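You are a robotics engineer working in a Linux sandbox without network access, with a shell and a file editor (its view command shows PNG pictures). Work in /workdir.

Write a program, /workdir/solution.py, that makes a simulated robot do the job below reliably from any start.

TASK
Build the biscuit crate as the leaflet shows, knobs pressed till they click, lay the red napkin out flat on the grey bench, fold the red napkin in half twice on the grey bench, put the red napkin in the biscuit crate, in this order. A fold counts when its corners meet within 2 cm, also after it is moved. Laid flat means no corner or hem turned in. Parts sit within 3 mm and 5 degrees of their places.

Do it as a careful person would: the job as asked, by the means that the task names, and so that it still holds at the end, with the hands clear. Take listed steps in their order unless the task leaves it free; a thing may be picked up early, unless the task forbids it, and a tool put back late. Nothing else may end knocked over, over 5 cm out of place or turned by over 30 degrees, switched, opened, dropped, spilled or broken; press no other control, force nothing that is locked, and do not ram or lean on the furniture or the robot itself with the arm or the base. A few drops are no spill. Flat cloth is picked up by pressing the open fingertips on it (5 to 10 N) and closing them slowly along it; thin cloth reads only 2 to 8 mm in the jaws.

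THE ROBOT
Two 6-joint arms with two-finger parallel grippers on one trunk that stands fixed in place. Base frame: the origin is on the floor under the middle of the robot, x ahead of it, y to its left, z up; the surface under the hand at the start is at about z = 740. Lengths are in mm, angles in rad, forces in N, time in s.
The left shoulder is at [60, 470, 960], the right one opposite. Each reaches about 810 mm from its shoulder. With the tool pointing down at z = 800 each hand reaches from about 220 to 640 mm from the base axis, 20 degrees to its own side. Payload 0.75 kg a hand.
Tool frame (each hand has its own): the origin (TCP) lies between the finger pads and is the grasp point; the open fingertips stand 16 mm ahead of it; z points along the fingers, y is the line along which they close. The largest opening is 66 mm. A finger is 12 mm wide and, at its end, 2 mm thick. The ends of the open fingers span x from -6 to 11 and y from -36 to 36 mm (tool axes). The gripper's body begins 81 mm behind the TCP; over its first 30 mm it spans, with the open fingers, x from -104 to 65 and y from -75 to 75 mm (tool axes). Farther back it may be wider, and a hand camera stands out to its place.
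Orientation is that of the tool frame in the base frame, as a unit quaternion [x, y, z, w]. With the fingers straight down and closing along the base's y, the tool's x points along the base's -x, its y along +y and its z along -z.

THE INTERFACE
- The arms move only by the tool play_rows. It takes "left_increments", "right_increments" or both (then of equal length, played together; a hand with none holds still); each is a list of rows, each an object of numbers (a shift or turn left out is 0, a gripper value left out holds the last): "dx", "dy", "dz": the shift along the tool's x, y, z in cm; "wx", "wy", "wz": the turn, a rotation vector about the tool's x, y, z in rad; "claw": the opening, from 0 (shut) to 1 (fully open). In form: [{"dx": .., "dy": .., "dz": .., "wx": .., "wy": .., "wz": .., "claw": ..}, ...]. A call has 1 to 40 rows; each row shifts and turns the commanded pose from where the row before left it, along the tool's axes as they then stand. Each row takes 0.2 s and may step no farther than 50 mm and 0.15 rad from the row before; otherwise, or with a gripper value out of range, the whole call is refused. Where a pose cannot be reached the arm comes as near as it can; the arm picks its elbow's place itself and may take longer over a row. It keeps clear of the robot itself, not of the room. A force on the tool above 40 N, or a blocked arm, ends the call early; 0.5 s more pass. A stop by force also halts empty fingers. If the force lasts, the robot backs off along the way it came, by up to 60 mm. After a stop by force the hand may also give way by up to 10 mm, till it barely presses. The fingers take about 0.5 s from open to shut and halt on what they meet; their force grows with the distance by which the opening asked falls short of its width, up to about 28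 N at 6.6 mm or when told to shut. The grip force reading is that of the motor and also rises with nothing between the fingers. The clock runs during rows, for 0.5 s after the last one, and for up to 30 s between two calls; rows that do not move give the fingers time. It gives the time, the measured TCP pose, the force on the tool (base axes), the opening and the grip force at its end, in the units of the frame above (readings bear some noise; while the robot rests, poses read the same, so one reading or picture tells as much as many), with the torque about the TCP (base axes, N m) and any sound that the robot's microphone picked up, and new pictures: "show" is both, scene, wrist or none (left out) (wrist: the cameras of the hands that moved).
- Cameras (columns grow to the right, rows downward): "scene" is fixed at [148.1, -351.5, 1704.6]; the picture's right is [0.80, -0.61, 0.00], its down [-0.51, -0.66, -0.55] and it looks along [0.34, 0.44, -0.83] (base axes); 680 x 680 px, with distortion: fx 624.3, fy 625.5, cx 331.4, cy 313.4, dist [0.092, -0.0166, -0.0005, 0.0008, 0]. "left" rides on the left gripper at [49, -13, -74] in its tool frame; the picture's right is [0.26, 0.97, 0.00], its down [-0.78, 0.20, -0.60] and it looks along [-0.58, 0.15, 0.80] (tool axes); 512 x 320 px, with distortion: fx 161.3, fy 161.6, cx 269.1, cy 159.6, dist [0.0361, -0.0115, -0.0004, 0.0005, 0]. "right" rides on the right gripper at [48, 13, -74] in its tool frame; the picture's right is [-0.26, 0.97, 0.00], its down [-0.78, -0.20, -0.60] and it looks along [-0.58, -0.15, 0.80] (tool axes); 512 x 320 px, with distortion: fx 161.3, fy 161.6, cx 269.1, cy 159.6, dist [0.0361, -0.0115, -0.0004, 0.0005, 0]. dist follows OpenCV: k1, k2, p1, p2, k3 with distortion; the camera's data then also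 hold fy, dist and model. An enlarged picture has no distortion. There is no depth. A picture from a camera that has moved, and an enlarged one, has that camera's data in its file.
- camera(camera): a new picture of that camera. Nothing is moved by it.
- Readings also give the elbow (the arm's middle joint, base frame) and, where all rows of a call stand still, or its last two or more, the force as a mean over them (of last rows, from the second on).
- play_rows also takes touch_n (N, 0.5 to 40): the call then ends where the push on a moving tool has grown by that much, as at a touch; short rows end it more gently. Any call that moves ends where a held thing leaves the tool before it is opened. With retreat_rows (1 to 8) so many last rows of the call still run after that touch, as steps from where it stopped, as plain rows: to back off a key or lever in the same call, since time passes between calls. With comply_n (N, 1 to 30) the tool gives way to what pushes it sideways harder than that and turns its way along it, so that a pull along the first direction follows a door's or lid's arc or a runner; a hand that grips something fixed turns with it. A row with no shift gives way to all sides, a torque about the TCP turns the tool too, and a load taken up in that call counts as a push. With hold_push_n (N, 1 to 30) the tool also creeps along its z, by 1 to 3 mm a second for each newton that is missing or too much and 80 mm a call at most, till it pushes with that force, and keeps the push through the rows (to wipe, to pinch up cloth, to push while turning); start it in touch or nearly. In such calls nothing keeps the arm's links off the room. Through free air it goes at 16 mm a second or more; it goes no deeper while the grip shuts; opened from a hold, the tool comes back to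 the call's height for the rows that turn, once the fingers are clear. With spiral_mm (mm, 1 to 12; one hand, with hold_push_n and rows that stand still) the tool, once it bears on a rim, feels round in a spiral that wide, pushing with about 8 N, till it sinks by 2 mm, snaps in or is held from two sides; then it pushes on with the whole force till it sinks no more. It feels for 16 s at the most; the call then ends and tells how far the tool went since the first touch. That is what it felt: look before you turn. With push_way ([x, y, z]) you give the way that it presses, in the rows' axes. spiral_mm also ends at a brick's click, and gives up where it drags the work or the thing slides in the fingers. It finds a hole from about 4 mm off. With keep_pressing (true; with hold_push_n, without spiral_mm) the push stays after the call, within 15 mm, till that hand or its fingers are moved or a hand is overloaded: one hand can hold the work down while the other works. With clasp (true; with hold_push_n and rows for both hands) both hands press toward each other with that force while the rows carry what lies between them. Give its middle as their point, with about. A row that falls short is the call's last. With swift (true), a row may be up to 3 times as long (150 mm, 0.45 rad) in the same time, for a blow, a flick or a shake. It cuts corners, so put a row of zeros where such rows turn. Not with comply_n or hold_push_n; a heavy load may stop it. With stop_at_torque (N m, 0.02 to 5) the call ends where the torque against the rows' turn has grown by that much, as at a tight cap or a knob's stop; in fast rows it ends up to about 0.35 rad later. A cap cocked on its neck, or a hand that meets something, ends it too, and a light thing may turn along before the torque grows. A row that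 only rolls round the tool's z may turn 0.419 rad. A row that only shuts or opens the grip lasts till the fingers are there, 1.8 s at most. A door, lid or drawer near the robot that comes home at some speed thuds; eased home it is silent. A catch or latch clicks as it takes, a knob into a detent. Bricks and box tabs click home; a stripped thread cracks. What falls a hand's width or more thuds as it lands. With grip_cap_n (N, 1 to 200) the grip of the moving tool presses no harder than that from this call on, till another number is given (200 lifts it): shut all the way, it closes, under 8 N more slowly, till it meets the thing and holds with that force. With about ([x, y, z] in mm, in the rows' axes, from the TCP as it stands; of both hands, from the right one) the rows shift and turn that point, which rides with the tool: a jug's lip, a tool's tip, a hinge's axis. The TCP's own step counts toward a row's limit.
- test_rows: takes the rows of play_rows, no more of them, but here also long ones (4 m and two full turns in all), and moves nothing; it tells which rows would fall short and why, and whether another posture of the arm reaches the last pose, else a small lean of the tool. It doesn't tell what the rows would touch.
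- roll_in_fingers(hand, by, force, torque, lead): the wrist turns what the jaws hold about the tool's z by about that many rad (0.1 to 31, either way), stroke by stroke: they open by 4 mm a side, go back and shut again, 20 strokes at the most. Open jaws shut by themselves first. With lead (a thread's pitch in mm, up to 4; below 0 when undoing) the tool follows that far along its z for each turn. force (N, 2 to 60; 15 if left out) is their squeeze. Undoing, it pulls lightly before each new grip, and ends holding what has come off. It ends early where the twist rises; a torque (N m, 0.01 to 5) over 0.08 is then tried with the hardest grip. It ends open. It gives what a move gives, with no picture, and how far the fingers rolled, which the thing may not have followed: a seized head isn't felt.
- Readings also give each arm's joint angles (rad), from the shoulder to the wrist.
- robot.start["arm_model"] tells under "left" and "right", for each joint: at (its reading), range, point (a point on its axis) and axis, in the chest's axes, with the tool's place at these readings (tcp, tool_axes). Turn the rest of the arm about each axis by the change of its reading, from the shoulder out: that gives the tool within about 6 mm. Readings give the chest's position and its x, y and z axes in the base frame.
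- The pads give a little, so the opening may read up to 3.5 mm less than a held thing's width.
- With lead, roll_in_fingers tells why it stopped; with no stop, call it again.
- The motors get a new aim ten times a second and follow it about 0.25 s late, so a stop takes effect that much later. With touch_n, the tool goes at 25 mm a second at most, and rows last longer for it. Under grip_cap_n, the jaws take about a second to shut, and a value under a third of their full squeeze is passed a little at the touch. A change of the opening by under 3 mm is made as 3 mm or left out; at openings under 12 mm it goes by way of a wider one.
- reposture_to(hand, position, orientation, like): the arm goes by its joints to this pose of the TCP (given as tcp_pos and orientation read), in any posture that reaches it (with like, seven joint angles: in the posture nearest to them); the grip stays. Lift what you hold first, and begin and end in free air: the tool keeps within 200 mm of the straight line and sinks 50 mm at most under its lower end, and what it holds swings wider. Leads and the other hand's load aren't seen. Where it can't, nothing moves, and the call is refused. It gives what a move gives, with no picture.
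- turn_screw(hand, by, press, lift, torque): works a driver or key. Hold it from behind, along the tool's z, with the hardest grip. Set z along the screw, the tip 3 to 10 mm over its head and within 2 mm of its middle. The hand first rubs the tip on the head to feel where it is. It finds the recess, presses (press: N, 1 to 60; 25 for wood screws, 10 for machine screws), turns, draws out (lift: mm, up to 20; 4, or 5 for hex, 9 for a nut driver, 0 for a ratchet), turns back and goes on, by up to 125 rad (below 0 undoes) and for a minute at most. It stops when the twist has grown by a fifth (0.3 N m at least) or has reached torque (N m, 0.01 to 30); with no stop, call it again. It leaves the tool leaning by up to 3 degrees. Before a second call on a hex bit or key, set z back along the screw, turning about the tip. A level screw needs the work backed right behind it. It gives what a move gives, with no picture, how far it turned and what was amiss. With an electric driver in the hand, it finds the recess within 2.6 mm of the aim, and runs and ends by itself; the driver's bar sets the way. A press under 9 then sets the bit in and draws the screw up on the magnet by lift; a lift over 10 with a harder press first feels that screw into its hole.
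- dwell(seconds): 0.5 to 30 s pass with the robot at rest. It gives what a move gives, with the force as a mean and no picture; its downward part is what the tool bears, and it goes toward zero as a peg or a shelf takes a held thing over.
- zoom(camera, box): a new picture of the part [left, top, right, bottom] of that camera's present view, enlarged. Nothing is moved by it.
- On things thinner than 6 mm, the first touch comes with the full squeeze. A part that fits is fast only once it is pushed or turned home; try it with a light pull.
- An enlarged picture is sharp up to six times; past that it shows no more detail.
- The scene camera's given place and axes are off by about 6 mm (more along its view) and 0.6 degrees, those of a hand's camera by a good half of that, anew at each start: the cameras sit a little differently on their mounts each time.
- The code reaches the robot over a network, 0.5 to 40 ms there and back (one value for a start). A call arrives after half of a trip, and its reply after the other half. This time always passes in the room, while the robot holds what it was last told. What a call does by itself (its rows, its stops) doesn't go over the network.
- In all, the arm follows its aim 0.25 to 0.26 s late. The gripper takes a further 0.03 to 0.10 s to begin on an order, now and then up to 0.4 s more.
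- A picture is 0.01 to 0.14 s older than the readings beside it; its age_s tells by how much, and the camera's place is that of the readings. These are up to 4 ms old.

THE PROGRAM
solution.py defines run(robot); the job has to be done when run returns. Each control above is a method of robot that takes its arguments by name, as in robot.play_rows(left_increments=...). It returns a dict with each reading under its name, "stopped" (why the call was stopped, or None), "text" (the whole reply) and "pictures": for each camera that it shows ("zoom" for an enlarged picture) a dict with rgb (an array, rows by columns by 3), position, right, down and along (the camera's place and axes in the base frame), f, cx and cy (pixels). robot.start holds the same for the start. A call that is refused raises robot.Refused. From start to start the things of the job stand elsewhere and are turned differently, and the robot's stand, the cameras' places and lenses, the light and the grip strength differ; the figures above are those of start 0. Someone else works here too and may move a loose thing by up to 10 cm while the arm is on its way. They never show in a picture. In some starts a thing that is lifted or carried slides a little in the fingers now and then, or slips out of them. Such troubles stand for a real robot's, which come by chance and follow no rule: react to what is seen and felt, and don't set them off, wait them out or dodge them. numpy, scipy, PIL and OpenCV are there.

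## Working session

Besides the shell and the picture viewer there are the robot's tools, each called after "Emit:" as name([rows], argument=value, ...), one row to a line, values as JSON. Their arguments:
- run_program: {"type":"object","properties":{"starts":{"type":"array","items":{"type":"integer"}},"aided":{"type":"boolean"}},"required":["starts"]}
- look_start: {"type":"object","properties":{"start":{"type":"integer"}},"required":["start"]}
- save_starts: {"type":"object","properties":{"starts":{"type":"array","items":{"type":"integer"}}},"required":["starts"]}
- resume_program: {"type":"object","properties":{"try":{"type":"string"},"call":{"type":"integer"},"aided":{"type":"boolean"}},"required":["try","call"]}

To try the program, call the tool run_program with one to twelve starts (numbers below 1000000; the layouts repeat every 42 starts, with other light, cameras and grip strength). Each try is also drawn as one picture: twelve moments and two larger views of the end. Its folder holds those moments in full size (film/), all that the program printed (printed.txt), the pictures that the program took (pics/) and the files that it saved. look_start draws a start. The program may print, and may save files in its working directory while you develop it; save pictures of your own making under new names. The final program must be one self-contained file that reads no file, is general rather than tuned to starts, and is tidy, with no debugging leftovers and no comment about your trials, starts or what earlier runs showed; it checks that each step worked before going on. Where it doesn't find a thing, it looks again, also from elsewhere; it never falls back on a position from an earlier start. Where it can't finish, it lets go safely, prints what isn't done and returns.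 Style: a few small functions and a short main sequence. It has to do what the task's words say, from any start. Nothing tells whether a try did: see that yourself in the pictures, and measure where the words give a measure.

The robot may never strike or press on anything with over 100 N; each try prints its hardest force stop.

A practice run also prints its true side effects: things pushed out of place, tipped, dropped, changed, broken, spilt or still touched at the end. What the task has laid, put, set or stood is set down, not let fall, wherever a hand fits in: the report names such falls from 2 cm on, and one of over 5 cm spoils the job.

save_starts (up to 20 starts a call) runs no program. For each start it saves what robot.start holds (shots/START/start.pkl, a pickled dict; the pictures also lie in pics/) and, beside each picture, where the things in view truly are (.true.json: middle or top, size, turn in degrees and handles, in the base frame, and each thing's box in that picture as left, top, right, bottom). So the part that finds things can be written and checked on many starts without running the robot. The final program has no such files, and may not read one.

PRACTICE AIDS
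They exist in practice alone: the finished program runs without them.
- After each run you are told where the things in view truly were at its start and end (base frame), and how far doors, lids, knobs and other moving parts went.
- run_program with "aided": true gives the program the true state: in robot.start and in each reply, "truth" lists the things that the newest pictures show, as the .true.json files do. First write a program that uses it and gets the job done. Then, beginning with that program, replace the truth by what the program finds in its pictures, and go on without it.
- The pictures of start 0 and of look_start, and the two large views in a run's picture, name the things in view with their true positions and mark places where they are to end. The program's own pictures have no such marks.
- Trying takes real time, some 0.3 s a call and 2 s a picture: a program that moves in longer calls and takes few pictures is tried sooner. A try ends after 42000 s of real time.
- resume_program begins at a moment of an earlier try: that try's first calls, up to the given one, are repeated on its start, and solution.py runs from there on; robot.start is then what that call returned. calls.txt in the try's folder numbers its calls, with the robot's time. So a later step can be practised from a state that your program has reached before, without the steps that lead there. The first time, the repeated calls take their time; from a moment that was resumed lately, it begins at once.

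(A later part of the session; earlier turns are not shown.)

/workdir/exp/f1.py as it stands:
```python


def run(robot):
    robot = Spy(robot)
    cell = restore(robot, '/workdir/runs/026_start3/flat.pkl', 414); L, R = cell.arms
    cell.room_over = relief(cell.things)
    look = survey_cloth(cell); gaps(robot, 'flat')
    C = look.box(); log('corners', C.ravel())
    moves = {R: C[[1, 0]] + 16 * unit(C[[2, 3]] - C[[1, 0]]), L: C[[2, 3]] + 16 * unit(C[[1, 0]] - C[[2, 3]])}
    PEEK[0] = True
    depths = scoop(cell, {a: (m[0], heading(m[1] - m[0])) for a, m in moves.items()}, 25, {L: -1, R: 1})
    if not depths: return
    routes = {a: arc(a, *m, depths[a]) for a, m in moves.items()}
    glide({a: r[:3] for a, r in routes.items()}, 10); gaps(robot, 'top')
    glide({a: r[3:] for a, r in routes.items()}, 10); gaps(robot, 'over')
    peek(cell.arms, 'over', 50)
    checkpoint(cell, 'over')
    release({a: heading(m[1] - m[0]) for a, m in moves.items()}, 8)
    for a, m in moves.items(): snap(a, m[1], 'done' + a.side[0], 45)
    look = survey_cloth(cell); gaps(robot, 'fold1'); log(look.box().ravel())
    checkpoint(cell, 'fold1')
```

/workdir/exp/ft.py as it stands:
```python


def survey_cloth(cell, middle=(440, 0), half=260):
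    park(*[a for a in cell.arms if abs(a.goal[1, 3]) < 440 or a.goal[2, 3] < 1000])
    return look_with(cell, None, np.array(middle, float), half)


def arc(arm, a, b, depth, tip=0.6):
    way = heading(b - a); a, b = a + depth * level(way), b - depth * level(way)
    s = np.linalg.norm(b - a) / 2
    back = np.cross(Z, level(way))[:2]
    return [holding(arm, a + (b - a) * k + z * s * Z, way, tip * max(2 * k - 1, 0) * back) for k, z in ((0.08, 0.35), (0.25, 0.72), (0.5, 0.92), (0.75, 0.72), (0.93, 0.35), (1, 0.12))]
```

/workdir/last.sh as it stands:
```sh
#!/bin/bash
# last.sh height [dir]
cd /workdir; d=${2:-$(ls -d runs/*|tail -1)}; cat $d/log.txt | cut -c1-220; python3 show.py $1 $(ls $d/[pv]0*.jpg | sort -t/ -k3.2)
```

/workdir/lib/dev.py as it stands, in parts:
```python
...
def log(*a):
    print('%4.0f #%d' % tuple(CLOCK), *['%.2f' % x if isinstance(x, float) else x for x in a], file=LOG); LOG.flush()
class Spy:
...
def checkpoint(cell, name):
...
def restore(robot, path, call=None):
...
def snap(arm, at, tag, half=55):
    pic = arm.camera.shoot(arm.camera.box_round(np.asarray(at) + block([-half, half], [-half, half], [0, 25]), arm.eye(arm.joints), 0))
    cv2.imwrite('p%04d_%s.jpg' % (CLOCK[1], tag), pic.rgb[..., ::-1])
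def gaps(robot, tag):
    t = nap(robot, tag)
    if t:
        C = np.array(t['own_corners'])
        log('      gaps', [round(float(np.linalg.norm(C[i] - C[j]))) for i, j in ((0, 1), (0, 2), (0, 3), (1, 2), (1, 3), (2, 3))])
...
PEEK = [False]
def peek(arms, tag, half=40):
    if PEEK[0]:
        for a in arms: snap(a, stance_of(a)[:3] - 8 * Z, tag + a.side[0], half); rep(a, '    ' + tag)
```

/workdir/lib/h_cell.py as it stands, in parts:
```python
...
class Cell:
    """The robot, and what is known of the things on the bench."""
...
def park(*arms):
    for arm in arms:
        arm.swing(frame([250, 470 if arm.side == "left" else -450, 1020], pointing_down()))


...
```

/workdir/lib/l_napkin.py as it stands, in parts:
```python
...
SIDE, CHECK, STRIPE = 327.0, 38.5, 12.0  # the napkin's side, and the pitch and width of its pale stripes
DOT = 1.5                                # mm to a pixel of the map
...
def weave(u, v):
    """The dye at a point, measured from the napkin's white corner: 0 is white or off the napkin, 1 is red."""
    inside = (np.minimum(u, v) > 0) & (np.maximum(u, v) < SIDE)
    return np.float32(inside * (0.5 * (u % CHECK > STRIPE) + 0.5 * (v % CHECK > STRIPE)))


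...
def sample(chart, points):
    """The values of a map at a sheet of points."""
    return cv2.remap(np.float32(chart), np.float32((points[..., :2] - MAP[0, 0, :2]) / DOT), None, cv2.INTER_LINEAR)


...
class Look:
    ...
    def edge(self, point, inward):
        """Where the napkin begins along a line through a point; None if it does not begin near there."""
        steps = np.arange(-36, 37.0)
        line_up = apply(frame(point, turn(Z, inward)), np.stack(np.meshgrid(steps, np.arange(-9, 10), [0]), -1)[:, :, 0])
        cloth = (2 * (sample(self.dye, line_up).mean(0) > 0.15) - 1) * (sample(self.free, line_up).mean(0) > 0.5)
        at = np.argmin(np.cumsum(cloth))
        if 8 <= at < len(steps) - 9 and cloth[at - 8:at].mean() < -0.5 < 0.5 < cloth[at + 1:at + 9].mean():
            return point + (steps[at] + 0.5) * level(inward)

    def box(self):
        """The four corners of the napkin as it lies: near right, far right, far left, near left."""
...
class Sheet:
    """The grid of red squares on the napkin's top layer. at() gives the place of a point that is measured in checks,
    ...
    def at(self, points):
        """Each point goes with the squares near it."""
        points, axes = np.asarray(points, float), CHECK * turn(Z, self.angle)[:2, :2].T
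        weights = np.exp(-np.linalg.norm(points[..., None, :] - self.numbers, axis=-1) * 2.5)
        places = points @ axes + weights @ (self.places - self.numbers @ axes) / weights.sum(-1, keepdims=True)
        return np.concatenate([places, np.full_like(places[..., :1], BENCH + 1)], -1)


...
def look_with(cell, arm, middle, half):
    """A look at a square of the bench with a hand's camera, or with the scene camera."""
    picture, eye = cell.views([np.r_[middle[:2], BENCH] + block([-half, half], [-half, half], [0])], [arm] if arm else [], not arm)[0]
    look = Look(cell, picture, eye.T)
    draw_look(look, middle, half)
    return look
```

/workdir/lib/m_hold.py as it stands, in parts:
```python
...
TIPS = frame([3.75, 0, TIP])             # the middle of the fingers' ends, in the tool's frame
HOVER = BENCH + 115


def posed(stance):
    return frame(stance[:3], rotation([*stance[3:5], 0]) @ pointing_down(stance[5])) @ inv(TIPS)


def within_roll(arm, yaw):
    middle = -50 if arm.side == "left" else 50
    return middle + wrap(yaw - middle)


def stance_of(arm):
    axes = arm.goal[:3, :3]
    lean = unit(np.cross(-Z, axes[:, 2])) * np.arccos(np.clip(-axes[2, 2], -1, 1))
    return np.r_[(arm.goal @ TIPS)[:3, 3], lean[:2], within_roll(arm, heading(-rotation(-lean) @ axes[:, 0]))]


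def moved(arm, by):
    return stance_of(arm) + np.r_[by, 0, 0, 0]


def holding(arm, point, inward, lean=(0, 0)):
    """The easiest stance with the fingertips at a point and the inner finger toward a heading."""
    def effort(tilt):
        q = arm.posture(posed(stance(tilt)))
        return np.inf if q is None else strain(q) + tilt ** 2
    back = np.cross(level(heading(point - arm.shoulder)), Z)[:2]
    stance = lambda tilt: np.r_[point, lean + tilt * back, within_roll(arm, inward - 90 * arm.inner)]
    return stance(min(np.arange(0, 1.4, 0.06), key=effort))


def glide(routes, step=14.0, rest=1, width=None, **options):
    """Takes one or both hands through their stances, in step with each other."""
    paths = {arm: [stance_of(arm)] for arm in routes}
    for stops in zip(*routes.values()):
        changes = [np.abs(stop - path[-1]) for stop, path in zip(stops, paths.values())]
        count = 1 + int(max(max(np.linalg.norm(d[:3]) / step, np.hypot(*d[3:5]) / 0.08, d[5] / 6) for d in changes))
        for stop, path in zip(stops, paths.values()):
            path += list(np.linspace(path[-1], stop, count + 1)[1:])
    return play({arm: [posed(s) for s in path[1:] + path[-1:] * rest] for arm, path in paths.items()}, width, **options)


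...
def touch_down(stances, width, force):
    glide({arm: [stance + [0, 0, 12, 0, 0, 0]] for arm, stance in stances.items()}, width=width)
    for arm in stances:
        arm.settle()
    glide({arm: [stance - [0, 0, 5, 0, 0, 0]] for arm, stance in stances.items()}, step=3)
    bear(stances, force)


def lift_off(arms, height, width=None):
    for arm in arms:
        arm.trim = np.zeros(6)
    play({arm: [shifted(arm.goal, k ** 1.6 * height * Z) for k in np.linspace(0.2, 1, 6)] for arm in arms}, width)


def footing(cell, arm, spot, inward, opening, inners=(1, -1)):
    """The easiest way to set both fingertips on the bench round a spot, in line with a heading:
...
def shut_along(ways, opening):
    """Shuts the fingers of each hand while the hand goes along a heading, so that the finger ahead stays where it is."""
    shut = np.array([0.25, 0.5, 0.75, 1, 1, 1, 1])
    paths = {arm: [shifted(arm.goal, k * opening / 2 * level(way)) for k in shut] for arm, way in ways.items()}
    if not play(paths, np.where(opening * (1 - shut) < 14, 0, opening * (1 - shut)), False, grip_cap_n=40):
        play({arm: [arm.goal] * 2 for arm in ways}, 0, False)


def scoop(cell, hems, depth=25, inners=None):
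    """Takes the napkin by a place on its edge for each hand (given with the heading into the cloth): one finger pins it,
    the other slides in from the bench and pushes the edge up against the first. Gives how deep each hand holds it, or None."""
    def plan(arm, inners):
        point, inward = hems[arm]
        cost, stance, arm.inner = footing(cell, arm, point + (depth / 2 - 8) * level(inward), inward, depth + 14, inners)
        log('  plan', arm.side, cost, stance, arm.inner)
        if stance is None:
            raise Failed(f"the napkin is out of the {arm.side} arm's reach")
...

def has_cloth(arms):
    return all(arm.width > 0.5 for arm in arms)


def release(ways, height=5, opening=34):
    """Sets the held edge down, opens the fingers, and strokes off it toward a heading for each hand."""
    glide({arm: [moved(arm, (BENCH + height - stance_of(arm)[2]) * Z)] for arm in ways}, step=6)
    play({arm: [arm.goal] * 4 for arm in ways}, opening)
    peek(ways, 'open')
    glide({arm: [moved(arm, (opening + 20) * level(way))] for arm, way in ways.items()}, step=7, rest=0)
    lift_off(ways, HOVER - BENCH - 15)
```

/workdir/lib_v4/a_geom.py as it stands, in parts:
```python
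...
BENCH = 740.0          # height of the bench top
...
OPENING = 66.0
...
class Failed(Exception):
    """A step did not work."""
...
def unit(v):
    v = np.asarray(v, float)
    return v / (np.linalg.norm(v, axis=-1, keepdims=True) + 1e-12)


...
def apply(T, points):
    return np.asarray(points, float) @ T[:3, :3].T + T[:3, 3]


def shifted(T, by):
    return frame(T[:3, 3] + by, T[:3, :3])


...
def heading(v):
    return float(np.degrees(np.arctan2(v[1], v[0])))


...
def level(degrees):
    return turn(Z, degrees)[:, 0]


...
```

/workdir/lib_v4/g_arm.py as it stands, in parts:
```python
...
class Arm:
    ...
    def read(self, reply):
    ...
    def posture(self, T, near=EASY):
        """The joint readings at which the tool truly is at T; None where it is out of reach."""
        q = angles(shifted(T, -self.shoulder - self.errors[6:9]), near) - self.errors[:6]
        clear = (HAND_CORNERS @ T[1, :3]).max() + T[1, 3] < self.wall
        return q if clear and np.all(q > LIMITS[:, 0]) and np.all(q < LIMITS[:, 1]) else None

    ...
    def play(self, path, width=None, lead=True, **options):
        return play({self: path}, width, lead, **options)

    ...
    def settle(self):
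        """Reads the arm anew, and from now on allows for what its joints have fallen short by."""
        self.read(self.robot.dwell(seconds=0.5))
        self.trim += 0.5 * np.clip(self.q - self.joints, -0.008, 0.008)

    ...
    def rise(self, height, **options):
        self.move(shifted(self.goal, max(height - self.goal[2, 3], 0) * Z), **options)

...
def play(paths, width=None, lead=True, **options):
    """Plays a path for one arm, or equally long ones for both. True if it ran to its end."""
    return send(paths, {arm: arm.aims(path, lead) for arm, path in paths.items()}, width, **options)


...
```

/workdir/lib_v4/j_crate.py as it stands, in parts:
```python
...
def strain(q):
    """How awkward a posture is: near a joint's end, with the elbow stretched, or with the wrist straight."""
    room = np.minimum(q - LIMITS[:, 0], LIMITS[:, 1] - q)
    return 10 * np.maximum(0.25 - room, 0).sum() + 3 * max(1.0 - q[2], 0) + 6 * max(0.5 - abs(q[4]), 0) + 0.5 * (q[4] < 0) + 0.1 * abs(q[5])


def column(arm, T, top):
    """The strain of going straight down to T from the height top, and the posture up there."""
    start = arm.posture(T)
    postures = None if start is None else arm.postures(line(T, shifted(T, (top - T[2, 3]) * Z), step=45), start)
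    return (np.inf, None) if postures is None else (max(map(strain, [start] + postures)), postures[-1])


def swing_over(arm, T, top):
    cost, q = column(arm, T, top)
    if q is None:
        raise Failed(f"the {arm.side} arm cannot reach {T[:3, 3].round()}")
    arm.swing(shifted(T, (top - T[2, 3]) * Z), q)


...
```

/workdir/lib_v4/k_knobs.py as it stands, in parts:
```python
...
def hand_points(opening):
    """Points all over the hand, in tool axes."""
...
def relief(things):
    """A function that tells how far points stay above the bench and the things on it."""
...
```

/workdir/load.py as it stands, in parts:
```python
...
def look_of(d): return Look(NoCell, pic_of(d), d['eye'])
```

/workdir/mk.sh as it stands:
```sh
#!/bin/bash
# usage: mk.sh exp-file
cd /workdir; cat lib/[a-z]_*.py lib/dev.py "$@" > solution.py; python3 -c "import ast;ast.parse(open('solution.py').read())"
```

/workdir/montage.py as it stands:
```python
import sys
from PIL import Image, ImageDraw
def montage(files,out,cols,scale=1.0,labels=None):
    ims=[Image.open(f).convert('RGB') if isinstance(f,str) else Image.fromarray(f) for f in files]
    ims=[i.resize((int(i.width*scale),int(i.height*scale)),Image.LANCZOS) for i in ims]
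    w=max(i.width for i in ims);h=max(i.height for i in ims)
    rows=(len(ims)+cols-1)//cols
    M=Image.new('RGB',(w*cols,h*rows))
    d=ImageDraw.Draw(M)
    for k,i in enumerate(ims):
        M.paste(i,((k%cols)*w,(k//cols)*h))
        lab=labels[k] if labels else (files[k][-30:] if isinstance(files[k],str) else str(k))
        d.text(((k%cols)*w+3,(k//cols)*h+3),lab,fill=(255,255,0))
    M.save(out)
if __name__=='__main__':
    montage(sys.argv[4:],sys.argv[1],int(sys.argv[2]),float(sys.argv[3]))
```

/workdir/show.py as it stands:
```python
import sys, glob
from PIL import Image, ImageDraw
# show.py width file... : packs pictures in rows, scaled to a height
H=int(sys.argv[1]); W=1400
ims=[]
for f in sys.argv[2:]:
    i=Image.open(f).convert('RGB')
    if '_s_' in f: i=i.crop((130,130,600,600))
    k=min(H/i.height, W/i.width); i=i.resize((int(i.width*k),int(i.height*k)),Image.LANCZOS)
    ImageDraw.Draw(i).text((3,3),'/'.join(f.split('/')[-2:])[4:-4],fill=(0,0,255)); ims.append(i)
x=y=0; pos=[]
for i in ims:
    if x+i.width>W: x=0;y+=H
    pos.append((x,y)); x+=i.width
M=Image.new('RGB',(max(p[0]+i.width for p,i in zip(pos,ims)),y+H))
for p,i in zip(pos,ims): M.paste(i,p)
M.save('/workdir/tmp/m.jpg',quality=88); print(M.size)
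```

View /workdir/tmp/m.jpg

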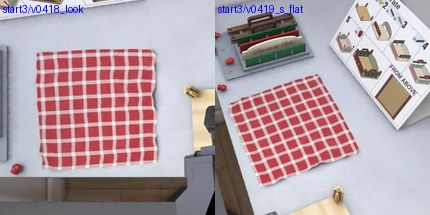

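```bash
cd /workdir; cat > fake.py <<'EOF'
exec(open('load.py').read())
class FakeRobot:
    start = pickle.load(open('shots/3/start.pkl','rb'))
cell = Cell(FakeRobot); L, R = cell.arms
cell.room_over = relief([])
EOF
cat > t20.py <<'EOF'
exec(open('fake.py').read())
for x,y in ((600,-118),(590,-140),(580,-147),(570,-147)):
  for inner in (1,-1):
    out=[]
    for lean in np.arange(-0.72,0.73,0.08):
        st=np.r_[x,y,744,lean*level(180)[:2],within_roll(R,180-90*inner)]
        q=R.posture(posed(st))
        if q is not None: out.append((round(lean,2), round(column(R,posed(st),HOVER)[0],1), round(cell.room_over(apply(posed(st),hand_points(40)[hand_points(40)[:,2]<-5])))))
    print(x,y,inner,out)
EOF
python3 t20.py
```

```text
600 -118 1 [(-0.72, 3.4, 12)]
600 -118 -1 [(-0.72, 3.3, -1)]
590 -140 1 [(-0.72, 2.0, 12), (-0.64, 2.1, 14), (-0.56, 2.3, 16), (-0.48, 2.6, 18), (-0.4, 3.5, 20), (-0.32, inf, 22)]
590 -140 -1 [(-0.72, 2.0, -1), (-0.64, 2.0, 12), (-0.56, 2.2, 15), (-0.48, 2.5, 17), (-0.4, 3.0, 19), (-0.32, 4.5, 21)]
580 -147 1 [(-0.72, 1.3, 12), (-0.64, 1.3, 14), (-0.56, 1.4, 16), (-0.48, 1.6, 18), (-0.4, 2.0, 20), (-0.32, 2.5, 22), (-0.24, 4.2, 23)]
580 -147 -1 [(-0.72, 1.3, -1), (-0.64, 1.3, 12), (-0.56, 1.3, 15), (-0.48, 1.5, 17), (-0.4, 1.9, 19), (-0.32, 2.3, 21), (-0.24, 3.3, 23), (-0.16, inf, 24)]
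570 -147 1 [(-0.72, 1.0, 12), (-0.64, 0.9, 14), (-0.56, 0.9, 16), (-0.48, 1.0, 18), (-0.4, 1.3, 20), (-0.32, 1.7, 22), (-0.24, 2.3, 23), (-0.16, 4.1, 25)]
570 -147 -1 [(-0.72, 1.0, -1), (-0.64, 0.9, 12), (-0.56, 0.9, 15), (-0.48, 1.0, 17), (-0.4, 1.2, 19), (-0.32, 1.6, 21), (-0.24, 2.1, 23), (-0.16, 3.1, 24), (-0.08, inf, 26)]
```

```bash
cd /workdir; cat >> lib/m_hold.py <<'EOF'


def slide(cell, arm, spot, by):
    """Sets the shut fingertips on a spot of the napkin and draws it over the bench."""
    _, stance, arm.inner = footing(cell, arm, spot, heading(spot - arm.shoulder) + 90, 0)
    swing_over(arm, posed(stance), HOVER)
    touch_down({arm: stance + [0, 0, 2, 0, 0, 0]}, 0, 1.5)
    glide({arm: [moved(arm, by)]}, 4)
    lift_off([arm], HOVER - BENCH - 15)
EOF
python3 - <<'EOF'
s=open('exp/f1.py').read()
s=s.replace("""    look = survey_cloth(cell); gaps(robot, 'flat')
""","""    slide(cell, R, np.array([368, -105, 741.]), np.array([-16, -30, 0.]))
    look = survey_cloth(cell); gaps(robot, 'flat'); checkpoint(cell, 'flat')
""")
open('exp/f1.py','w').write(s)
EOF
./mk.sh exp/ft.py exp/f1.py
```

```text
(no output)
```

Emit:
resume_program(try="034_start3", call=414, aided=true)

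```text
start 3: the program ran to its end; ended at 634 s after 30 calls; force stops 0; side effects: napkin is still touched; picture: runs/039_start3/film.png
truly, at the start (base frame, mm): crate base middle [493.0, 64.0, 779.0], turned -78.0 degrees; green fir side middle [475.0, 405.0, 773.0], turned 0.0 degrees; red star side middle [475.0, 370.0, 773.0], turned 0.0 degrees; cream arched side middle [475.0, 335.0, 784.0], turned 0.0 degrees; green fir side middle [475.0, 300.0, 773.0], turned 0.0 degrees; handle rail middle [475.0, 486.0, 781.0], turned 0.0 degrees; handle rail middle [475.0, 443.0, 781.0], turned 0.0 degrees; red corner knob middle [303.0, 489.0, 759.0], turned -78.0 degrees; red corner knob middle [277.0, 421.0, 752.0], turned 149.0 degrees; red corner knob middle [320.0, 347.0, 759.0], turned -102.0 degrees; red corner knob middle [268.0, 248.0, 750.0], turned -119.0 degrees; red napkin middle [428.0, -245.0, 756.0], its own corners [[388.0, -284.0, 741.0], [329.0, -239.0, 754.0], [415.0, -145.0, 741.0], [532.0, -329.0, 741.0]], 35% lying open; grey bench top [645.0, 30.0, 740.0], turned 90.0 degrees; biscuit crate top [493.0, 64.0, 749.0], turned -78.0 degrees; crate parts board middle [450.0, 390.0, 750.0], turned -90.0 degrees
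truly, at the end (base frame, mm): crate base middle [366.0, -367.0, 779.0], turned -87.0 degrees; green fir side middle [475.0, 405.0, 773.0], turned 0.0 degrees; red star side middle [475.0, 370.0, 773.0], turned 0.0 degrees; cream arched side middle [475.0, 335.0, 784.0], turned 0.0 degrees; green fir side middle [475.0, 300.0, 773.0], turned 0.0 degrees; handle rail middle [475.0, 486.0, 781.0], turned 0.0 degrees; handle rail middle [475.0, 443.0, 781.0], turned 0.0 degrees; red corner knob middle [303.0, 489.0, 759.0], turned -78.0 degrees; red corner knob middle [277.0, 421.0, 752.0], turned 149.0 degrees; red corner knob middle [320.0, 347.0, 759.0], turned -102.0 degrees; red corner knob middle [268.0, 248.0, 750.0], turned -119.0 degrees; red napkin middle [426.0, 10.0, 742.0], its own corners [[559.0, 188.0, 753.0], [586.0, -129.0, 751.0], [273.0, -158.0, 741.0], [263.0, 167.0, 741.0]], 92% lying open; grey bench top [645.0, 30.0, 740.0], turned 90.0 degrees; crate parts board middle [450.0, 390.0, 750.0], turned -90.0 degrees; biscuit crate leaflet middle [806.0, 117.0, 873.0], turned -82.0 degrees
```

```bash
cd /workdir; ./last.sh 215
```

```text
 615 #426    NAP flat [[580, 178, 742], [585, -145, 751], [268, -159, 741], [257, 164, 741]] 0.96 751.00
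 615 #426       gaps [323, 459, 323, 317, 451, 323]
 615 #426 CHECKPOINT flat
 615 #426 corners [ 269.3 -165.1  741.   596.9 -151.8  741.   584.4  181.6  741.   254.4  163.2  741. ]
 615 #426   plan right 4.37 [ 591.8 -136.   744.8    0.6    0.    92.3] 1
 615 #426   plan left 2.27 [580.5 165.4 744.4  -0.5  -0.  -86.8] -1
 620 #428   plan right 4.37 [ 591.8 -136.   744.8    0.6    0.    92.3] 1
 620 #428   plan left 2.27 [580.5 165.4 744.4  -0.5  -0.  -86.8] -1
 621 #430   edge right (array([ 596.3, -135.8,  741. ]), -177.6775320985909) [ 593.8 -135.9  741. ]
 621 #431   edge left (array([585. , 165.7, 741. ]), -176.8062818166614) [580.5 165.4 741. ]
 621 #431   plan right 4.07 [ 589.3 -136.1  744.8    0.6    0.    92.3] 1
 621 #431   plan left 1.99 [576.  165.2 744.4  -0.5  -0.  -86.8] -1
 628 #437     press r p [ 591.5 -140.3  758.1] err [ 1.9  1.1 -0.4] [ 0.4 -0.2 -0.6] F [8.4 2.8 9.3] w 39.10
 628 #438     press l p [576.2 167.2 757.6] err [ 0.5 -2.   0. ] [-0.3 -0.3 -0. ] F [-14.3   6.    9.7] w 38.70
 632 #440    STOP play_rows stopped in row 4 (right hand): the held thing left the tool; the commanded pose is now the measured one
 632 #440   scooped 25 [1.6, 1.9] [0.1, 1.8]
 632 #441     up r p [ 569.7 -143.1  767.2] err [0. 0. 0.] [0. 0. 0.] F [-12.5  -4.8  -0.2] w 0.10
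 632 #442     up l p [555.8 168.6 765.6] err [0. 0. 0.] [0. 0. 0.] F [-0.8  0.7 -0.3] w 1.80
 632 #442   plan right 3.85 [ 586.8 -136.2  744.8    0.6    0.    92.3] 1
 634 #444   edge right (array([ 593.8, -135.9,  741. ]), -177.6775320985909) None
(1247, 430)
```

View /workdir/tmp/m.jpg

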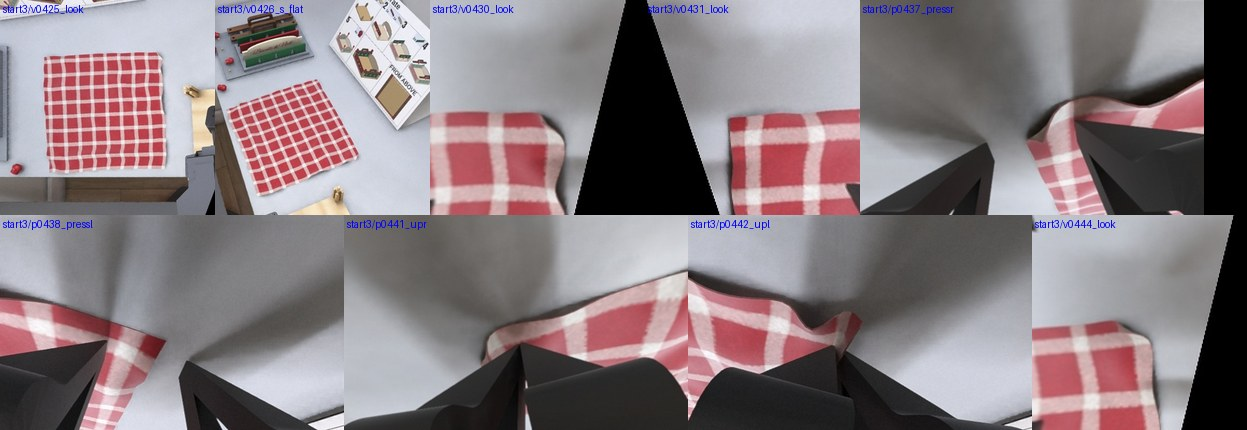

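```bash
cd /workdir; python3 - <<'EOF'
s=open('lib/l_napkin.py').read()
s=s.replace("np.arange(-9, 10), [0])","np.arange(-13, 14), [0])").replace("mean(0) > 0.15)","mean(0) > 0.2)")
open('lib/l_napkin.py','w').write(s)
s=open('lib/m_hold.py').read()
a=s.index("def scoop("); b=s.index("def has_cloth")
s=s[:a]+'''def scoop(cell, hems, depth=DEPTH, inners=None):
    """Takes the napkin by a place on its edge for each hand (given with the heading into the cloth): one finger pins it,
    the other slides in from the bench and pushes the edge up against the first. Unless all hands hold, all let go."""
    def plan(arm, point, inners):
        inward = hems[arm][1]
        cost, stance, arm.inner = footing(cell, arm, point + (depth / 2 - 7) * level(inward), inward, depth + 16, inners)
        log('  plan', arm.side, cost, stance, arm.inner)
        if stance is None:
            raise Failed(f"the napkin is out of the {arm.side} arm's reach")
        return stance

    stances = {arm: plan(arm, hems[arm][0], [inners[arm]] if inners else (1, -1)) for arm in hems}
    for arm, stance in stances.items():
        swing_over(arm, posed(stance), HOVER)
    glide({arm: [stance + [0, 0, 55, 0, 0, 0]] for arm, stance in stances.items()}, 20, 2, OPENING)
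    edges = {arm: look_with(cell, arm, hem[0], 60).edge(*hem) for arm, hem in hems.items()}
    log('  edges', *hems.values(), *edges.values())
    if all(edge is not None for edge in edges.values()):
        touch_down({arm: plan(arm, edge, [arm.inner]) for arm, edge in edges.items()}, depth + 16, 3)
        peek(hems, 'press')
        shut_along({arm: inward for arm, (_, inward) in hems.items()}, depth + 16)
        w = [arm.width for arm in hems]
        lift_off(hems, 16, 0)
        log('  SCOOPED', depth, w, [arm.width for arm in hems]); peek(hems, 'up')
        if all(arm.width > 1 for arm in hems):
            return True
        release({arm: inward + 180 for arm, (_, inward) in hems.items()})
    for arm in hems:
        arm.rise(HOVER)
    return False


'''+s[b:]
s=s.replace("HOVER = BENCH + 115\n","HOVER = BENCH + 115\nDEPTH = 30.0                             # how much of the napkin's edge a hand takes\n")
s=s.replace("""    glide({arm: [moved(arm, (opening + 20) * level(way))] for arm, way in ways.items()}, step=7, rest=0)
    lift_off(ways, HOVER - BENCH - 15)
""","""    glide({arm: [eased(arm, moved(arm, (opening + 20) * level(way)))] for arm, way in ways.items()}, step=7, rest=0)
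    glide({arm: [eased(arm, moved(arm, (HOVER - BENCH - 15) * Z))] for arm in ways}, step=20, rest=0)
""")
a=s.index("def holding("); b=s.index("def glide(")
s=s[:a]+'''def eased(arm, stance):
    """The stance with the hand leaning back toward its shoulder as far as the arm needs."""
    def effort(tilt):
        q = arm.posture(posed(stance + tilt * back))
        return np.inf if q is None else strain(q) + 3 * tilt ** 2
    back = np.r_[0, 0, 0, np.cross(level(heading(stance[:3] - arm.shoulder)), Z)]
    return stance + min(np.arange(0, 1.4, 0.06), key=effort) * back


def holding(arm, point, inward, lean=(0, 0)):
    """A stance with the fingertips at a point and the inner finger toward a heading."""
    return eased(arm, np.r_[point, lean, within_roll(arm, inward - 90 * arm.inner)])


'''+s[b:]
open('lib/m_hold.py','w').write(s)
EOF
cat > exp/f1.py <<'EOF'


def run(robot):
    robot = Spy(robot)
    cell = restore(robot, '/workdir/runs/039_start3/flat.pkl'); L, R = cell.arms
    cell.room_over = relief(cell.things)
    PEEK[0] = True
    for _ in range(3):
        look = survey_cloth(cell); gaps(robot, 'flat')
        C = look.box(); log('corners', C.ravel())
        moves = {R: C[[1, 0]] + 28 * unit(C[[2, 3]] - C[[1, 0]]), L: C[[2, 3]] + 28 * unit(C[[1, 0]] - C[[2, 3]])}
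        if scoop(cell, {a: (m[0], heading(m[1] - m[0])) for a, m in moves.items()}, 30, {L: -1, R: 1}): break
    else: return
    routes = {a: arc(a, *m, 30) for a, m in moves.items()}
    glide({a: r[:3] for a, r in routes.items()}, 10); gaps(robot, 'top')
    glide({a: r[3:] for a, r in routes.items()}, 10); gaps(robot, 'over')
    peek(cell.arms, 'over', 50)
    checkpoint(cell, 'over')
    release({a: heading(m[1] - m[0]) for a, m in moves.items()}, 8)
    for a, m in moves.items(): snap(a, m[1], 'done' + a.side[0], 45)
    look = survey_cloth(cell); gaps(robot, 'fold1'); log(look.box().ravel())
    checkpoint(cell, 'fold1')
EOF
./mk.sh exp/ft.py exp/f1.py
```

```text
(no output)
```

Emit:
resume_program(try="039_start3", call=426, aided=true)

```text
start 3: the program ran to its end; ended at 650 s after 36 calls; force stops 0; side effects: none; picture: runs/040_start3/film.png
truly, at the start (base frame, mm): crate base middle [493.0, 64.0, 779.0], turned -78.0 degrees; green fir side middle [475.0, 405.0, 773.0], turned 0.0 degrees; red star side middle [475.0, 370.0, 773.0], turned 0.0 degrees; cream arched side middle [475.0, 335.0, 784.0], turned 0.0 degrees; green fir side middle [475.0, 300.0, 773.0], turned 0.0 degrees; handle rail middle [475.0, 486.0, 781.0], turned 0.0 degrees; handle rail middle [475.0, 443.0, 781.0], turned 0.0 degrees; red corner knob middle [303.0, 489.0, 759.0], turned -78.0 degrees; red corner knob middle [277.0, 421.0, 752.0], turned 149.0 degrees; red corner knob middle [320.0, 347.0, 759.0], turned -102.0 degrees; red corner knob middle [268.0, 248.0, 750.0], turned -119.0 degrees; red napkin middle [428.0, -245.0, 756.0], its own corners [[388.0, -284.0, 741.0], [329.0, -239.0, 754.0], [415.0, -145.0, 741.0], [532.0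, -329.0, 741.0]], 35% lying open; grey bench top [645.0, 30.0, 740.0], turned 90.0 degrees; biscuit crate top [493.0, 64.0, 749.0], turned -78.0 degrees; crate parts board middle [450.0, 390.0, 750.0], turned -90.0 degrees
truly, at the end (base frame, mm): crate base middle [366.0, -367.0, 779.0], turned -87.0 degrees; green fir side middle [475.0, 405.0, 773.0], turned 0.0 degrees; red star side middle [475.0, 370.0, 773.0], turned 0.0 degrees; cream arched side middle [475.0, 335.0, 784.0], turned 0.0 degrees; green fir side middle [475.0, 300.0, 773.0], turned 0.0 degrees; handle rail middle [475.0, 486.0, 781.0], turned 0.0 degrees; handle rail middle [475.0, 443.0, 781.0], turned 0.0 degrees; red corner knob middle [303.0, 489.0, 759.0], turned -78.0 degrees; red corner knob middle [277.0, 421.0, 752.0], turned 149.0 degrees; red corner knob middle [320.0, 347.0, 759.0], turned -102.0 degrees; red corner knob middle [268.0, 248.0, 750.0], turned -119.0 degrees; red napkin middle [341.0, -3.0, 743.0], its own corners [[253.0, 155.0, 741.0], [323.0, -131.0, 776.0], [274.0, -162.0, 741.0], [276.0, 163.0, 741.0]], 45% lying open; grey bench top [645.0, 30.0, 740.0], turned 90.0 degrees; biscuit crate top [366.0, -367.0, 749.0], turned -87.0 degrees; crate parts board middle [450.0, 390.0, 750.0], turned -90.0 degrees
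```

```bash
cd /workdir; ./last.sh 215
```

```text
   0 #428    NAP flat [[580, 178, 742], [585, -145, 751], [268, -159, 741], [257, 164, 741]] 0.96 751.00
   0 #428       gaps [323, 459, 323, 317, 451, 323]
   0 #428 corners [ 270.2 -164.2  741.   595.9 -151.   741.   583.4  181.6  741.   254.5  162.2  741. ]
   0 #428   plan right 4.43 [ 586.8 -123.3  744.8    0.6    0.    92.3] 1
   0 #428   plan left 2.31 [576.4 153.1 744.4  -0.5  -0.  -86.6] -1
 621 #433   edges (array([ 594.8, -123. ,  741. ]), -177.68064166941116) (array([584.4, 153.6, 741. ]), -176.63079143686716) [ 593.3 -123.1  741. ] [581.9 153.5 741. ]
 621 #433   plan right 4.18 [ 585.3 -123.4  744.8    0.6    0.    92.3] 1
 621 #433   plan left 2.15 [573.9 153.  744.4  -0.5  -0.  -86.6] -1
 629 #439     press r p [ 587.2 -126.8  757.9] err [ 1.6  1.9 -0.4] [ 0.6 -0.2 -0.2] F [ 5.2  1.5 10.2] w 46.20
 629 #440     press l p [575.3 155.6 757.4] err [ 1.6 -1.5 -0.4] [-0.5 -0.1  0.2] F [-6.2  3.4  9.9] w 45.80
 632 #442   SCOOPED 30 [1.8, 1.9] [1.8, 1.9]
 632 #443     up r p [ 561.9 -128.6  773.6] err [-0.6  1.1 -0.7] [-0.1 -0.1  0.3] F [16.1  8.2 -6.8] w 1.80
 632 #444     up l p [550.  154.2 772.4] err [-0.7 -1.5 -1.3] [-0.   0.2 -0.2] F [14.7 -6.8 -6.8] w 1.90
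 638 #446    NAP top [[413, 165, 880], [432, -124, 870], [278, -159, 741], [276, 165, 741]] 0.51 885.00
 638 #446       gaps [290, 378, 195, 204, 353, 324]
 642 #448    NAP over [[286, 159, 784], [302, -130, 771], [276, -158, 741], [275, 164, 741]] 0.44 787.00
 642 #448       gaps [290, 320, 45, 49, 297, 322]
 642 #449     over l p [288.5 128.7 789.6] err [11.5 -3.  19.2] [-0.9  2.5 -0.4] F [ 1.4 -3.5  3.8] w 1.90
 642 #450     over r p [ 296.  -129.7  779.4] err [6.3 1.9 9.3] [ 0.6  1.3 -0.1] F [1.3 3.2 3.3] w 1.80
 642 #450 CHECKPOINT over
 644 #453     open r p [ 295.1 -129.4  768.6] err [5.4 2.2 7.4] [ 0.3  1.1 -0.1] F [0.5 1.6 2.5] w 33.80
 644 #454     open l p [287.9 127.3 780.6] err [10.9 -4.4 19.4] [-1.3  2.7 -0.1] F [ 2.3 -2.4  3.4] w 33.90
 650 #462    NAP fold1 [[253, 155, 741], [323, -131, 776], [274, -162, 741], [276, 163, 741]] 0.45 776.00
 650 #462       gaps [297, 318, 24, 68, 300, 325]
 650 #462 [ 275.5 -153.5  741.   419.5 -172.5  741.   422.5  164.5  741.   243.   159.5  741. ]
 650 #462 CHECKPOINT fold1
(1247, 1075)
```

View /workdir/tmp/m.jpg

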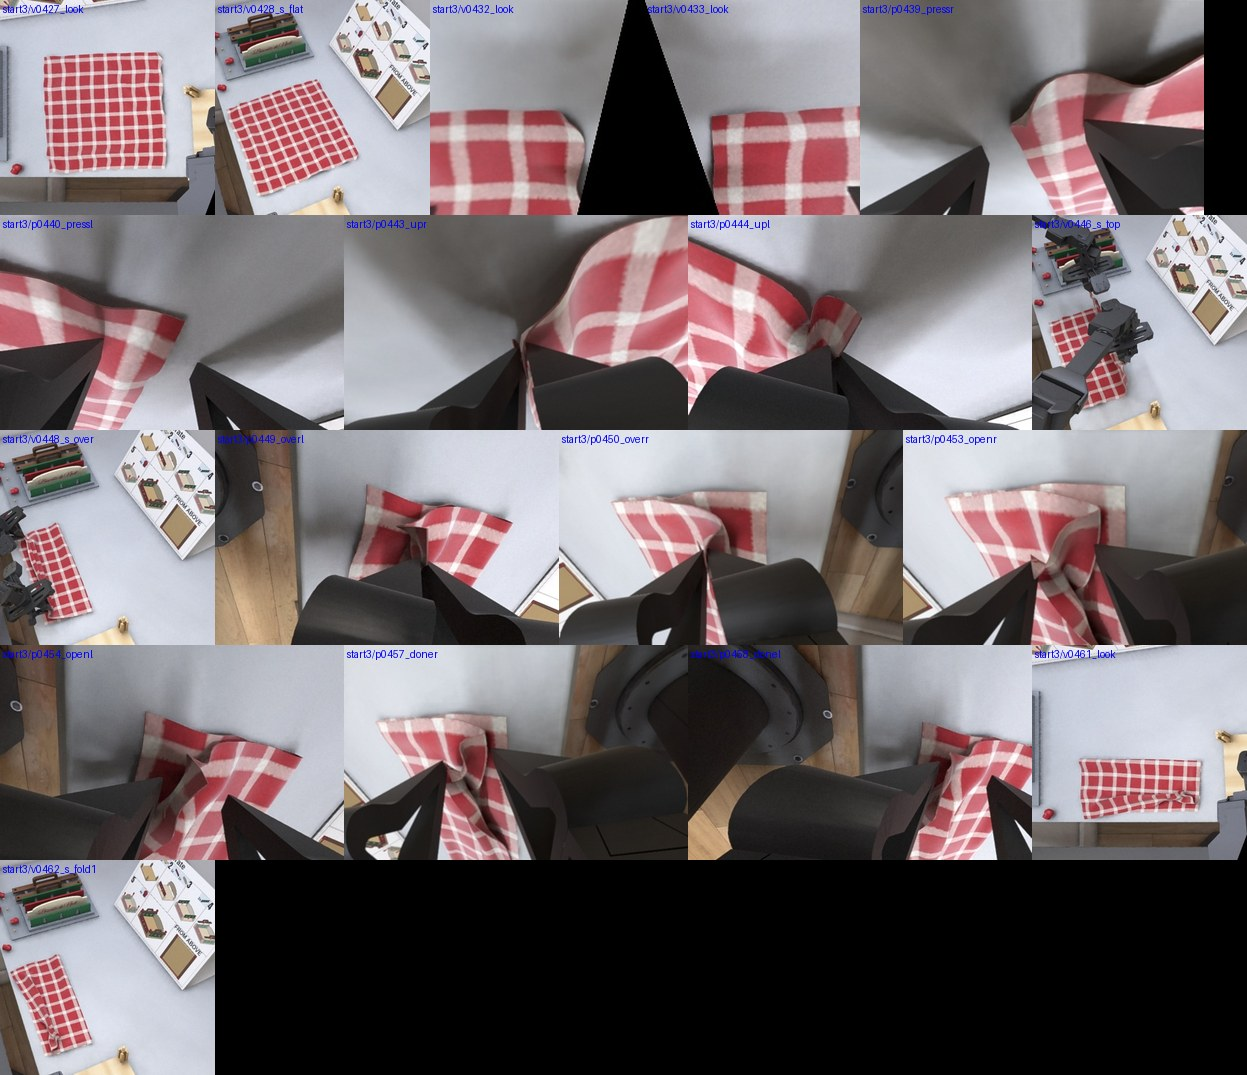

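```bash
cd /workdir; cat > exp/ft.py <<'EOF'


def survey_cloth(cell, middle=(440, 0), half=260):
    park(*[a for a in cell.arms if abs(a.goal[1, 3]) < 440 or a.goal[2, 3] < 1000])
    return look_with(cell, None, np.array(middle, float), half)


def arc(arm, a, b, depth, stops, tip=0.0):
    way = heading(b - a); a, b = a + depth * level(way), b - depth * level(way)
    s = np.linalg.norm(b - a) / 2
    back = np.cross(Z, level(way))[:2]
    return [holding(arm, a + (b - a) * k + z * s * Z, way, tip * max(2 * k - 1, 0) * back) for k, z in stops]


def release2(ways, height, opening=44, stroke=45):
    glide({arm: [moved(arm, (BENCH + height + 8 - stance_of(arm)[2]) * Z)] for arm in ways}, step=6)
    for arm in ways: arm.settle()
    glide({arm: [moved(arm, -8 * Z)] for arm in ways}, step=3)
    play({arm: [shifted(arm.goal, k * opening / 2 * level(way)) for k in (0.3, 0.6, 1, 1, 1)] for arm, way in ways.items()}, opening * np.array([0.5, 0.8, 1, 1, 1]))
    peek(ways, 'open')
    glide({arm: [eased(arm, moved(arm, stroke * level(way)))] for arm, way in ways.items()}, step=6, rest=0)
    peek(ways, 'stroked')
    glide({arm: [eased(arm, moved(arm, (HOVER - BENCH - 15) * Z))] for arm in ways}, step=20, rest=0)


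def fold(cell, moves, sides, depth, inners, height, tip=0.0):
    ways = {a: heading(m[1] - m[0]) for a, m in moves.items()}
    if not scoop(cell, {a: (m[0], ways[a]) for a, m in moves.items()}, depth, inners): return False
    glide({a: arc(a, *m, depth, ((0.1, 0.27), (0.3, 0.66), (0.5, 0.9), (0.75, 0.68))) for a, m in moves.items()}, 10, 2); gaps(cell.robot, 'top')
    for a, m in moves.items():
        look = look_with(cell, a, m[1], 70)
        e = look.edge(m[1], ways[a] + 180)
        s = look.edge(m[1] + sides[a] - 20 * level(ways[a]), heading(-sides[a]))
        log('  target', m[1], e, s, None if s is None else (s - m[1] - sides[a]) @ unit(sides[a]))
        if e is not None: m[1] = e
    glide({a: arc(a, *m, depth, ((0.92, 0.35), (1, 0.14)), tip) for a, m in moves.items()}, 10); gaps(cell.robot, 'over')
    peek(moves, 'over', 50)
    release2(ways, height)
    return True
EOF
cat > exp/f1.py <<'EOF'


def run(robot):
    robot = Spy(robot)
    cell = restore(robot, '/workdir/runs/039_start3/flat.pkl'); L, R = cell.arms
    cell.room_over = relief(cell.things)
    PEEK[0] = True
    for _ in range(3):
        look = survey_cloth(cell); gaps(robot, 'flat')
        C = look.box(); log('corners', C.ravel())
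        n = unit(C[3] + C[2] - C[1] - C[0])
        moves = {R: C[[1, 0]] + 24 * n, L: C[[2, 3]] - 24 * n}
        if fold(cell, moves, {R: -24 * n, L: 24 * n}, 27, {L: -1, R: 1}, 5): break
    look = survey_cloth(cell); gaps(robot, 'fold1'); log(look.box().ravel())
    checkpoint(cell, 'fold1')
EOF
./mk.sh exp/ft.py exp/f1.py
```

```text
(no output)
```

Emit:
resume_program(try="039_start3", call=426, aided=true)

```text
start 3: the program crashed; ended at 645 s after 30 calls; force stops 0; side effects: none; picture: runs/041_start3/film.png
truly, at the start (base frame, mm): crate base middle [493.0, 64.0, 779.0], turned -78.0 degrees; green fir side middle [475.0, 405.0, 773.0], turned 0.0 degrees; red star side middle [475.0, 370.0, 773.0], turned 0.0 degrees; cream arched side middle [475.0, 335.0, 784.0], turned 0.0 degrees; green fir side middle [475.0, 300.0, 773.0], turned 0.0 degrees; handle rail middle [475.0, 486.0, 781.0], turned 0.0 degrees; handle rail middle [475.0, 443.0, 781.0], turned 0.0 degrees; red corner knob middle [303.0, 489.0, 759.0], turned -78.0 degrees; red corner knob middle [277.0, 421.0, 752.0], turned 149.0 degrees; red corner knob middle [320.0, 347.0, 759.0], turned -102.0 degrees; red corner knob middle [268.0, 248.0, 750.0], turned -119.0 degrees; red napkin middle [428.0, -245.0, 756.0], its own corners [[388.0, -284.0, 741.0], [329.0, -239.0, 754.0], [415.0, -145.0, 741.0], [532.0, -329.0, 741.0]], 35% lying open; grey bench top [645.0, 30.0, 740.0], turned 90.0 degrees; biscuit crate top [493.0, 64.0, 749.0], turned -78.0 degrees; crate parts board middle [450.0, 390.0, 750.0], turned -90.0 degrees
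truly, at the end (base frame, mm): crate base middle [366.0, -367.0, 779.0], turned -87.0 degrees; green fir side middle [475.0, 405.0, 773.0], turned 0.0 degrees; red star side middle [475.0, 370.0, 773.0], turned 0.0 degrees; cream arched side middle [475.0, 335.0, 784.0], turned 0.0 degrees; green fir side middle [475.0, 300.0, 773.0], turned 0.0 degrees; handle rail middle [475.0, 486.0, 781.0], turned 0.0 degrees; handle rail middle [475.0, 443.0, 781.0], turned 0.0 degrees; red corner knob middle [303.0, 489.0, 759.0], turned -78.0 degrees; red corner knob middle [277.0, 421.0, 752.0], turned 149.0 degrees; red corner knob middle [320.0, 347.0, 759.0], turned -102.0 degrees; red corner knob middle [268.0, 248.0, 750.0], turned -119.0 degrees; red napkin middle [471.0, -5.0, 742.0], its own corners [[601.0, 177.0, 748.0], [670.0, -116.0, 744.0], [351.0, -197.0, 741.0], [278.0, 119.0, 741.0]], 94% lying open; grey bench top [645.0, 30.0, 740.0], turned 90.0 degrees; biscuit crate top [366.0, -367.0, 749.0], turned -87.0 degrees; crate parts board middle [450.0, 390.0, 750.0], turned -90.0 degrees
Traceback (most recent call last):
  File "solution.py", line 1741, in run
    if fold(cell, moves, {R: -24 * n, L: 24 * n}, 27, {L: -1, R: 1}, 5): break
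       ~~~~^^^^^^^^^^^^^^^^^^^^^^^^^^^^^^^^^^^^^^^^^^^^^^^^^^^^^^^^^^^^
  File "solution.py", line 1717, in fold
    if not scoop(cell, {a: (m[0], ways[a]) for a, m in moves.items()}, depth, inners): return False
           ~~~~~^^^^^^^^^^^^^^^^^^^^^^^^^^^^^^^^^^^^^^^^^^^^^^^^^^^^^^^^^^^^^^^^^^^^^
  File "solution.py", line 1552, in scoop
    stances = {arm: plan(arm, hems[arm][0], [inners[arm]] if inners else (1, -1)) for arm in hems}
                    ~~~~^^^^^^^^^^^^^^^^^^^^^^^^^^^^^^^^^^^^^^^^^^^^^^^^^^^^^^^^^
  File "solution.py", line 1549, in plan
    raise Failed(f"the napkin is out of the {arm.side} arm's reach")
<run_path>.Failed: the napkin is out of the right arm's reach
```

```bash
cd /workdir; rm -f $(ls -d runs/*|tail -1)/v*_s_{flat,top,over}.jpg; ./last.sh 200 | grep -v plan
```

```text
   0 #428    NAP flat [[580, 178, 742], [585, -145, 751], [268, -159, 741], [257, 164, 741]] 0.96 751.00
   0 #428       gaps [323, 459, 323, 317, 451, 323]
   0 #428 corners [ 270.2 -164.3  741.   595.9 -151.1  741.   583.4  181.6  741.   254.5  162.2  741. ]
 621 #433   edges (array([ 594.9, -127.1,  741. ]), -177.68076629723055) (array([584.4, 157.6, 741. ]), -176.63160253405363) [ 593.4 -127.2  741. ] [581.9 157.5 741. ]
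 629 #439     press r p [ 588.8 -131.4  758.2] err [ 1.8  1.3 -0.2] [ 0.4 -0.3 -0.3] F [2.8 0.9 8.4] w 42.90
 629 #440     press l p [576.3 159.6 757.8] err [ 1.1 -1.6 -0.1] [-0.2 -0.3  0.1] F [-12.4   5.5   8.3] w 42.60
 632 #442   SCOOPED 27 [0.0, 1.6] [0.0, 1.6]
 632 #443     up r p [ 565.2 -134.1  773.2] err [-0.4 -0.5 -1.1] [-0.2 -0.   0. ] F [16.3  7.  -6.3] w 0.00
 632 #444     up l p [553.5 160.  771.9] err [-0.2  0.1 -1.9] [ 0.1 -0.1 -0.1] F [14.8 -6.9 -5.7] w 1.60
 635 #447     open r p [ 565.3 -133.1  758.3] err [-0.3  0.5 -2.2] [-0.1  0.2  0.3] F [-13.   -6.5   4.3] w 33.90
 635 #448     open l p [550.8 159.4 757.9] err [-2.9 -0.5 -3. ] [ 0.1  0.5 -0.2] F [-10.3   5.5   5.3] w 33.60
 645 #456    NAP flat [[601, 177, 748], [670, -116, 744], [351, -197, 741], [278, 119, 741]] 0.94 759.00
 645 #456       gaps [301, 450, 328, 329, 457, 324]
 645 #456 corners [ 353.4 -202.3  741.   672.6 -123.5  741.   601.3  185.8  741.   276.6  117.   741. ]
(1280, 600)
```

View /workdir/tmp/m.jpg

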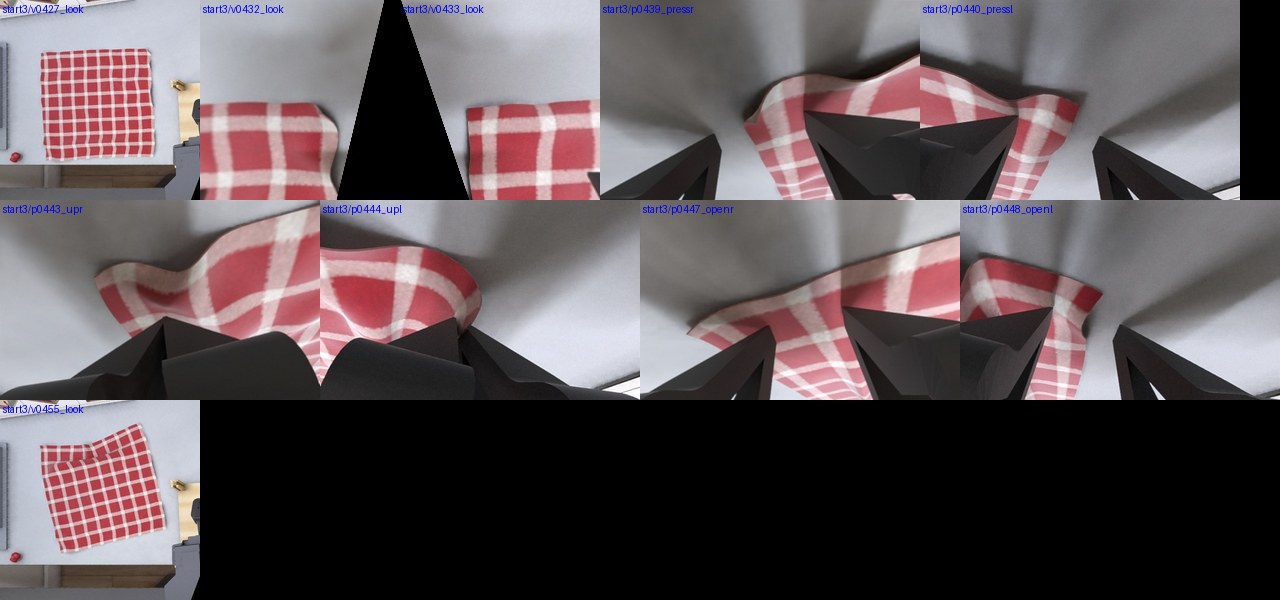

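```bash
cd /workdir; cat > t21.py <<'EOF'
exec(open('load.py').read())
import sys
ims=[]
for f in sys.argv[1:]:
    d=pickle.load(open(f,'rb')); look=look_of(d)
    sheet, first = Sheet(look), (CHECK + STRIPE) / 2
    uv = np.stack(np.meshgrid(*[np.arange(-12, SIDE + 12, DOT)] * 2, indexing="ij"), -1)
    pattern = cv2.GaussianBlur(weave(uv[..., 0], uv[..., 1]), (0, 0), 1.2)
    res=[]
    for flips in itertools.product((0,1),repeat=2):
        points = sheet.at(np.where(flips, 7 - (uv - first) / CHECK, (uv - first) / CHECK))
        s=sample(look.dye, points); res.append((np.abs(s-pattern).mean(), s, flips))
    print(f, [round(r[0],3) for r in res], len(sheet.places), look.area/SIDE**2)
    _,s,_=min(res,key=lambda r:r[0])
    ims.append(np.hstack([s,pattern,np.abs(s-pattern)]))
cv2.imwrite('tmp/m.jpg', cv2.resize(np.vstack(ims)*255,None,fx=1.6,fy=1.6))
EOF
python3 t21.py runs/040_start3/v0427_look.pkl runs/041_start3/v0455_look.pkl
```

```text
runs/040_start3/v0427_look.pkl [0.077, 0.103, 0.107, 0.132] 64 1.007322615941419
runs/041_start3/v0455_look.pkl [0.097, 0.122, 0.112, 0.137] 58 0.9755071121959431[ WARN:0@2.067] global loadsave.cpp:1063 imwrite_ Unsupported depth image for selected encoder is fallbacked to CV_8U.
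```

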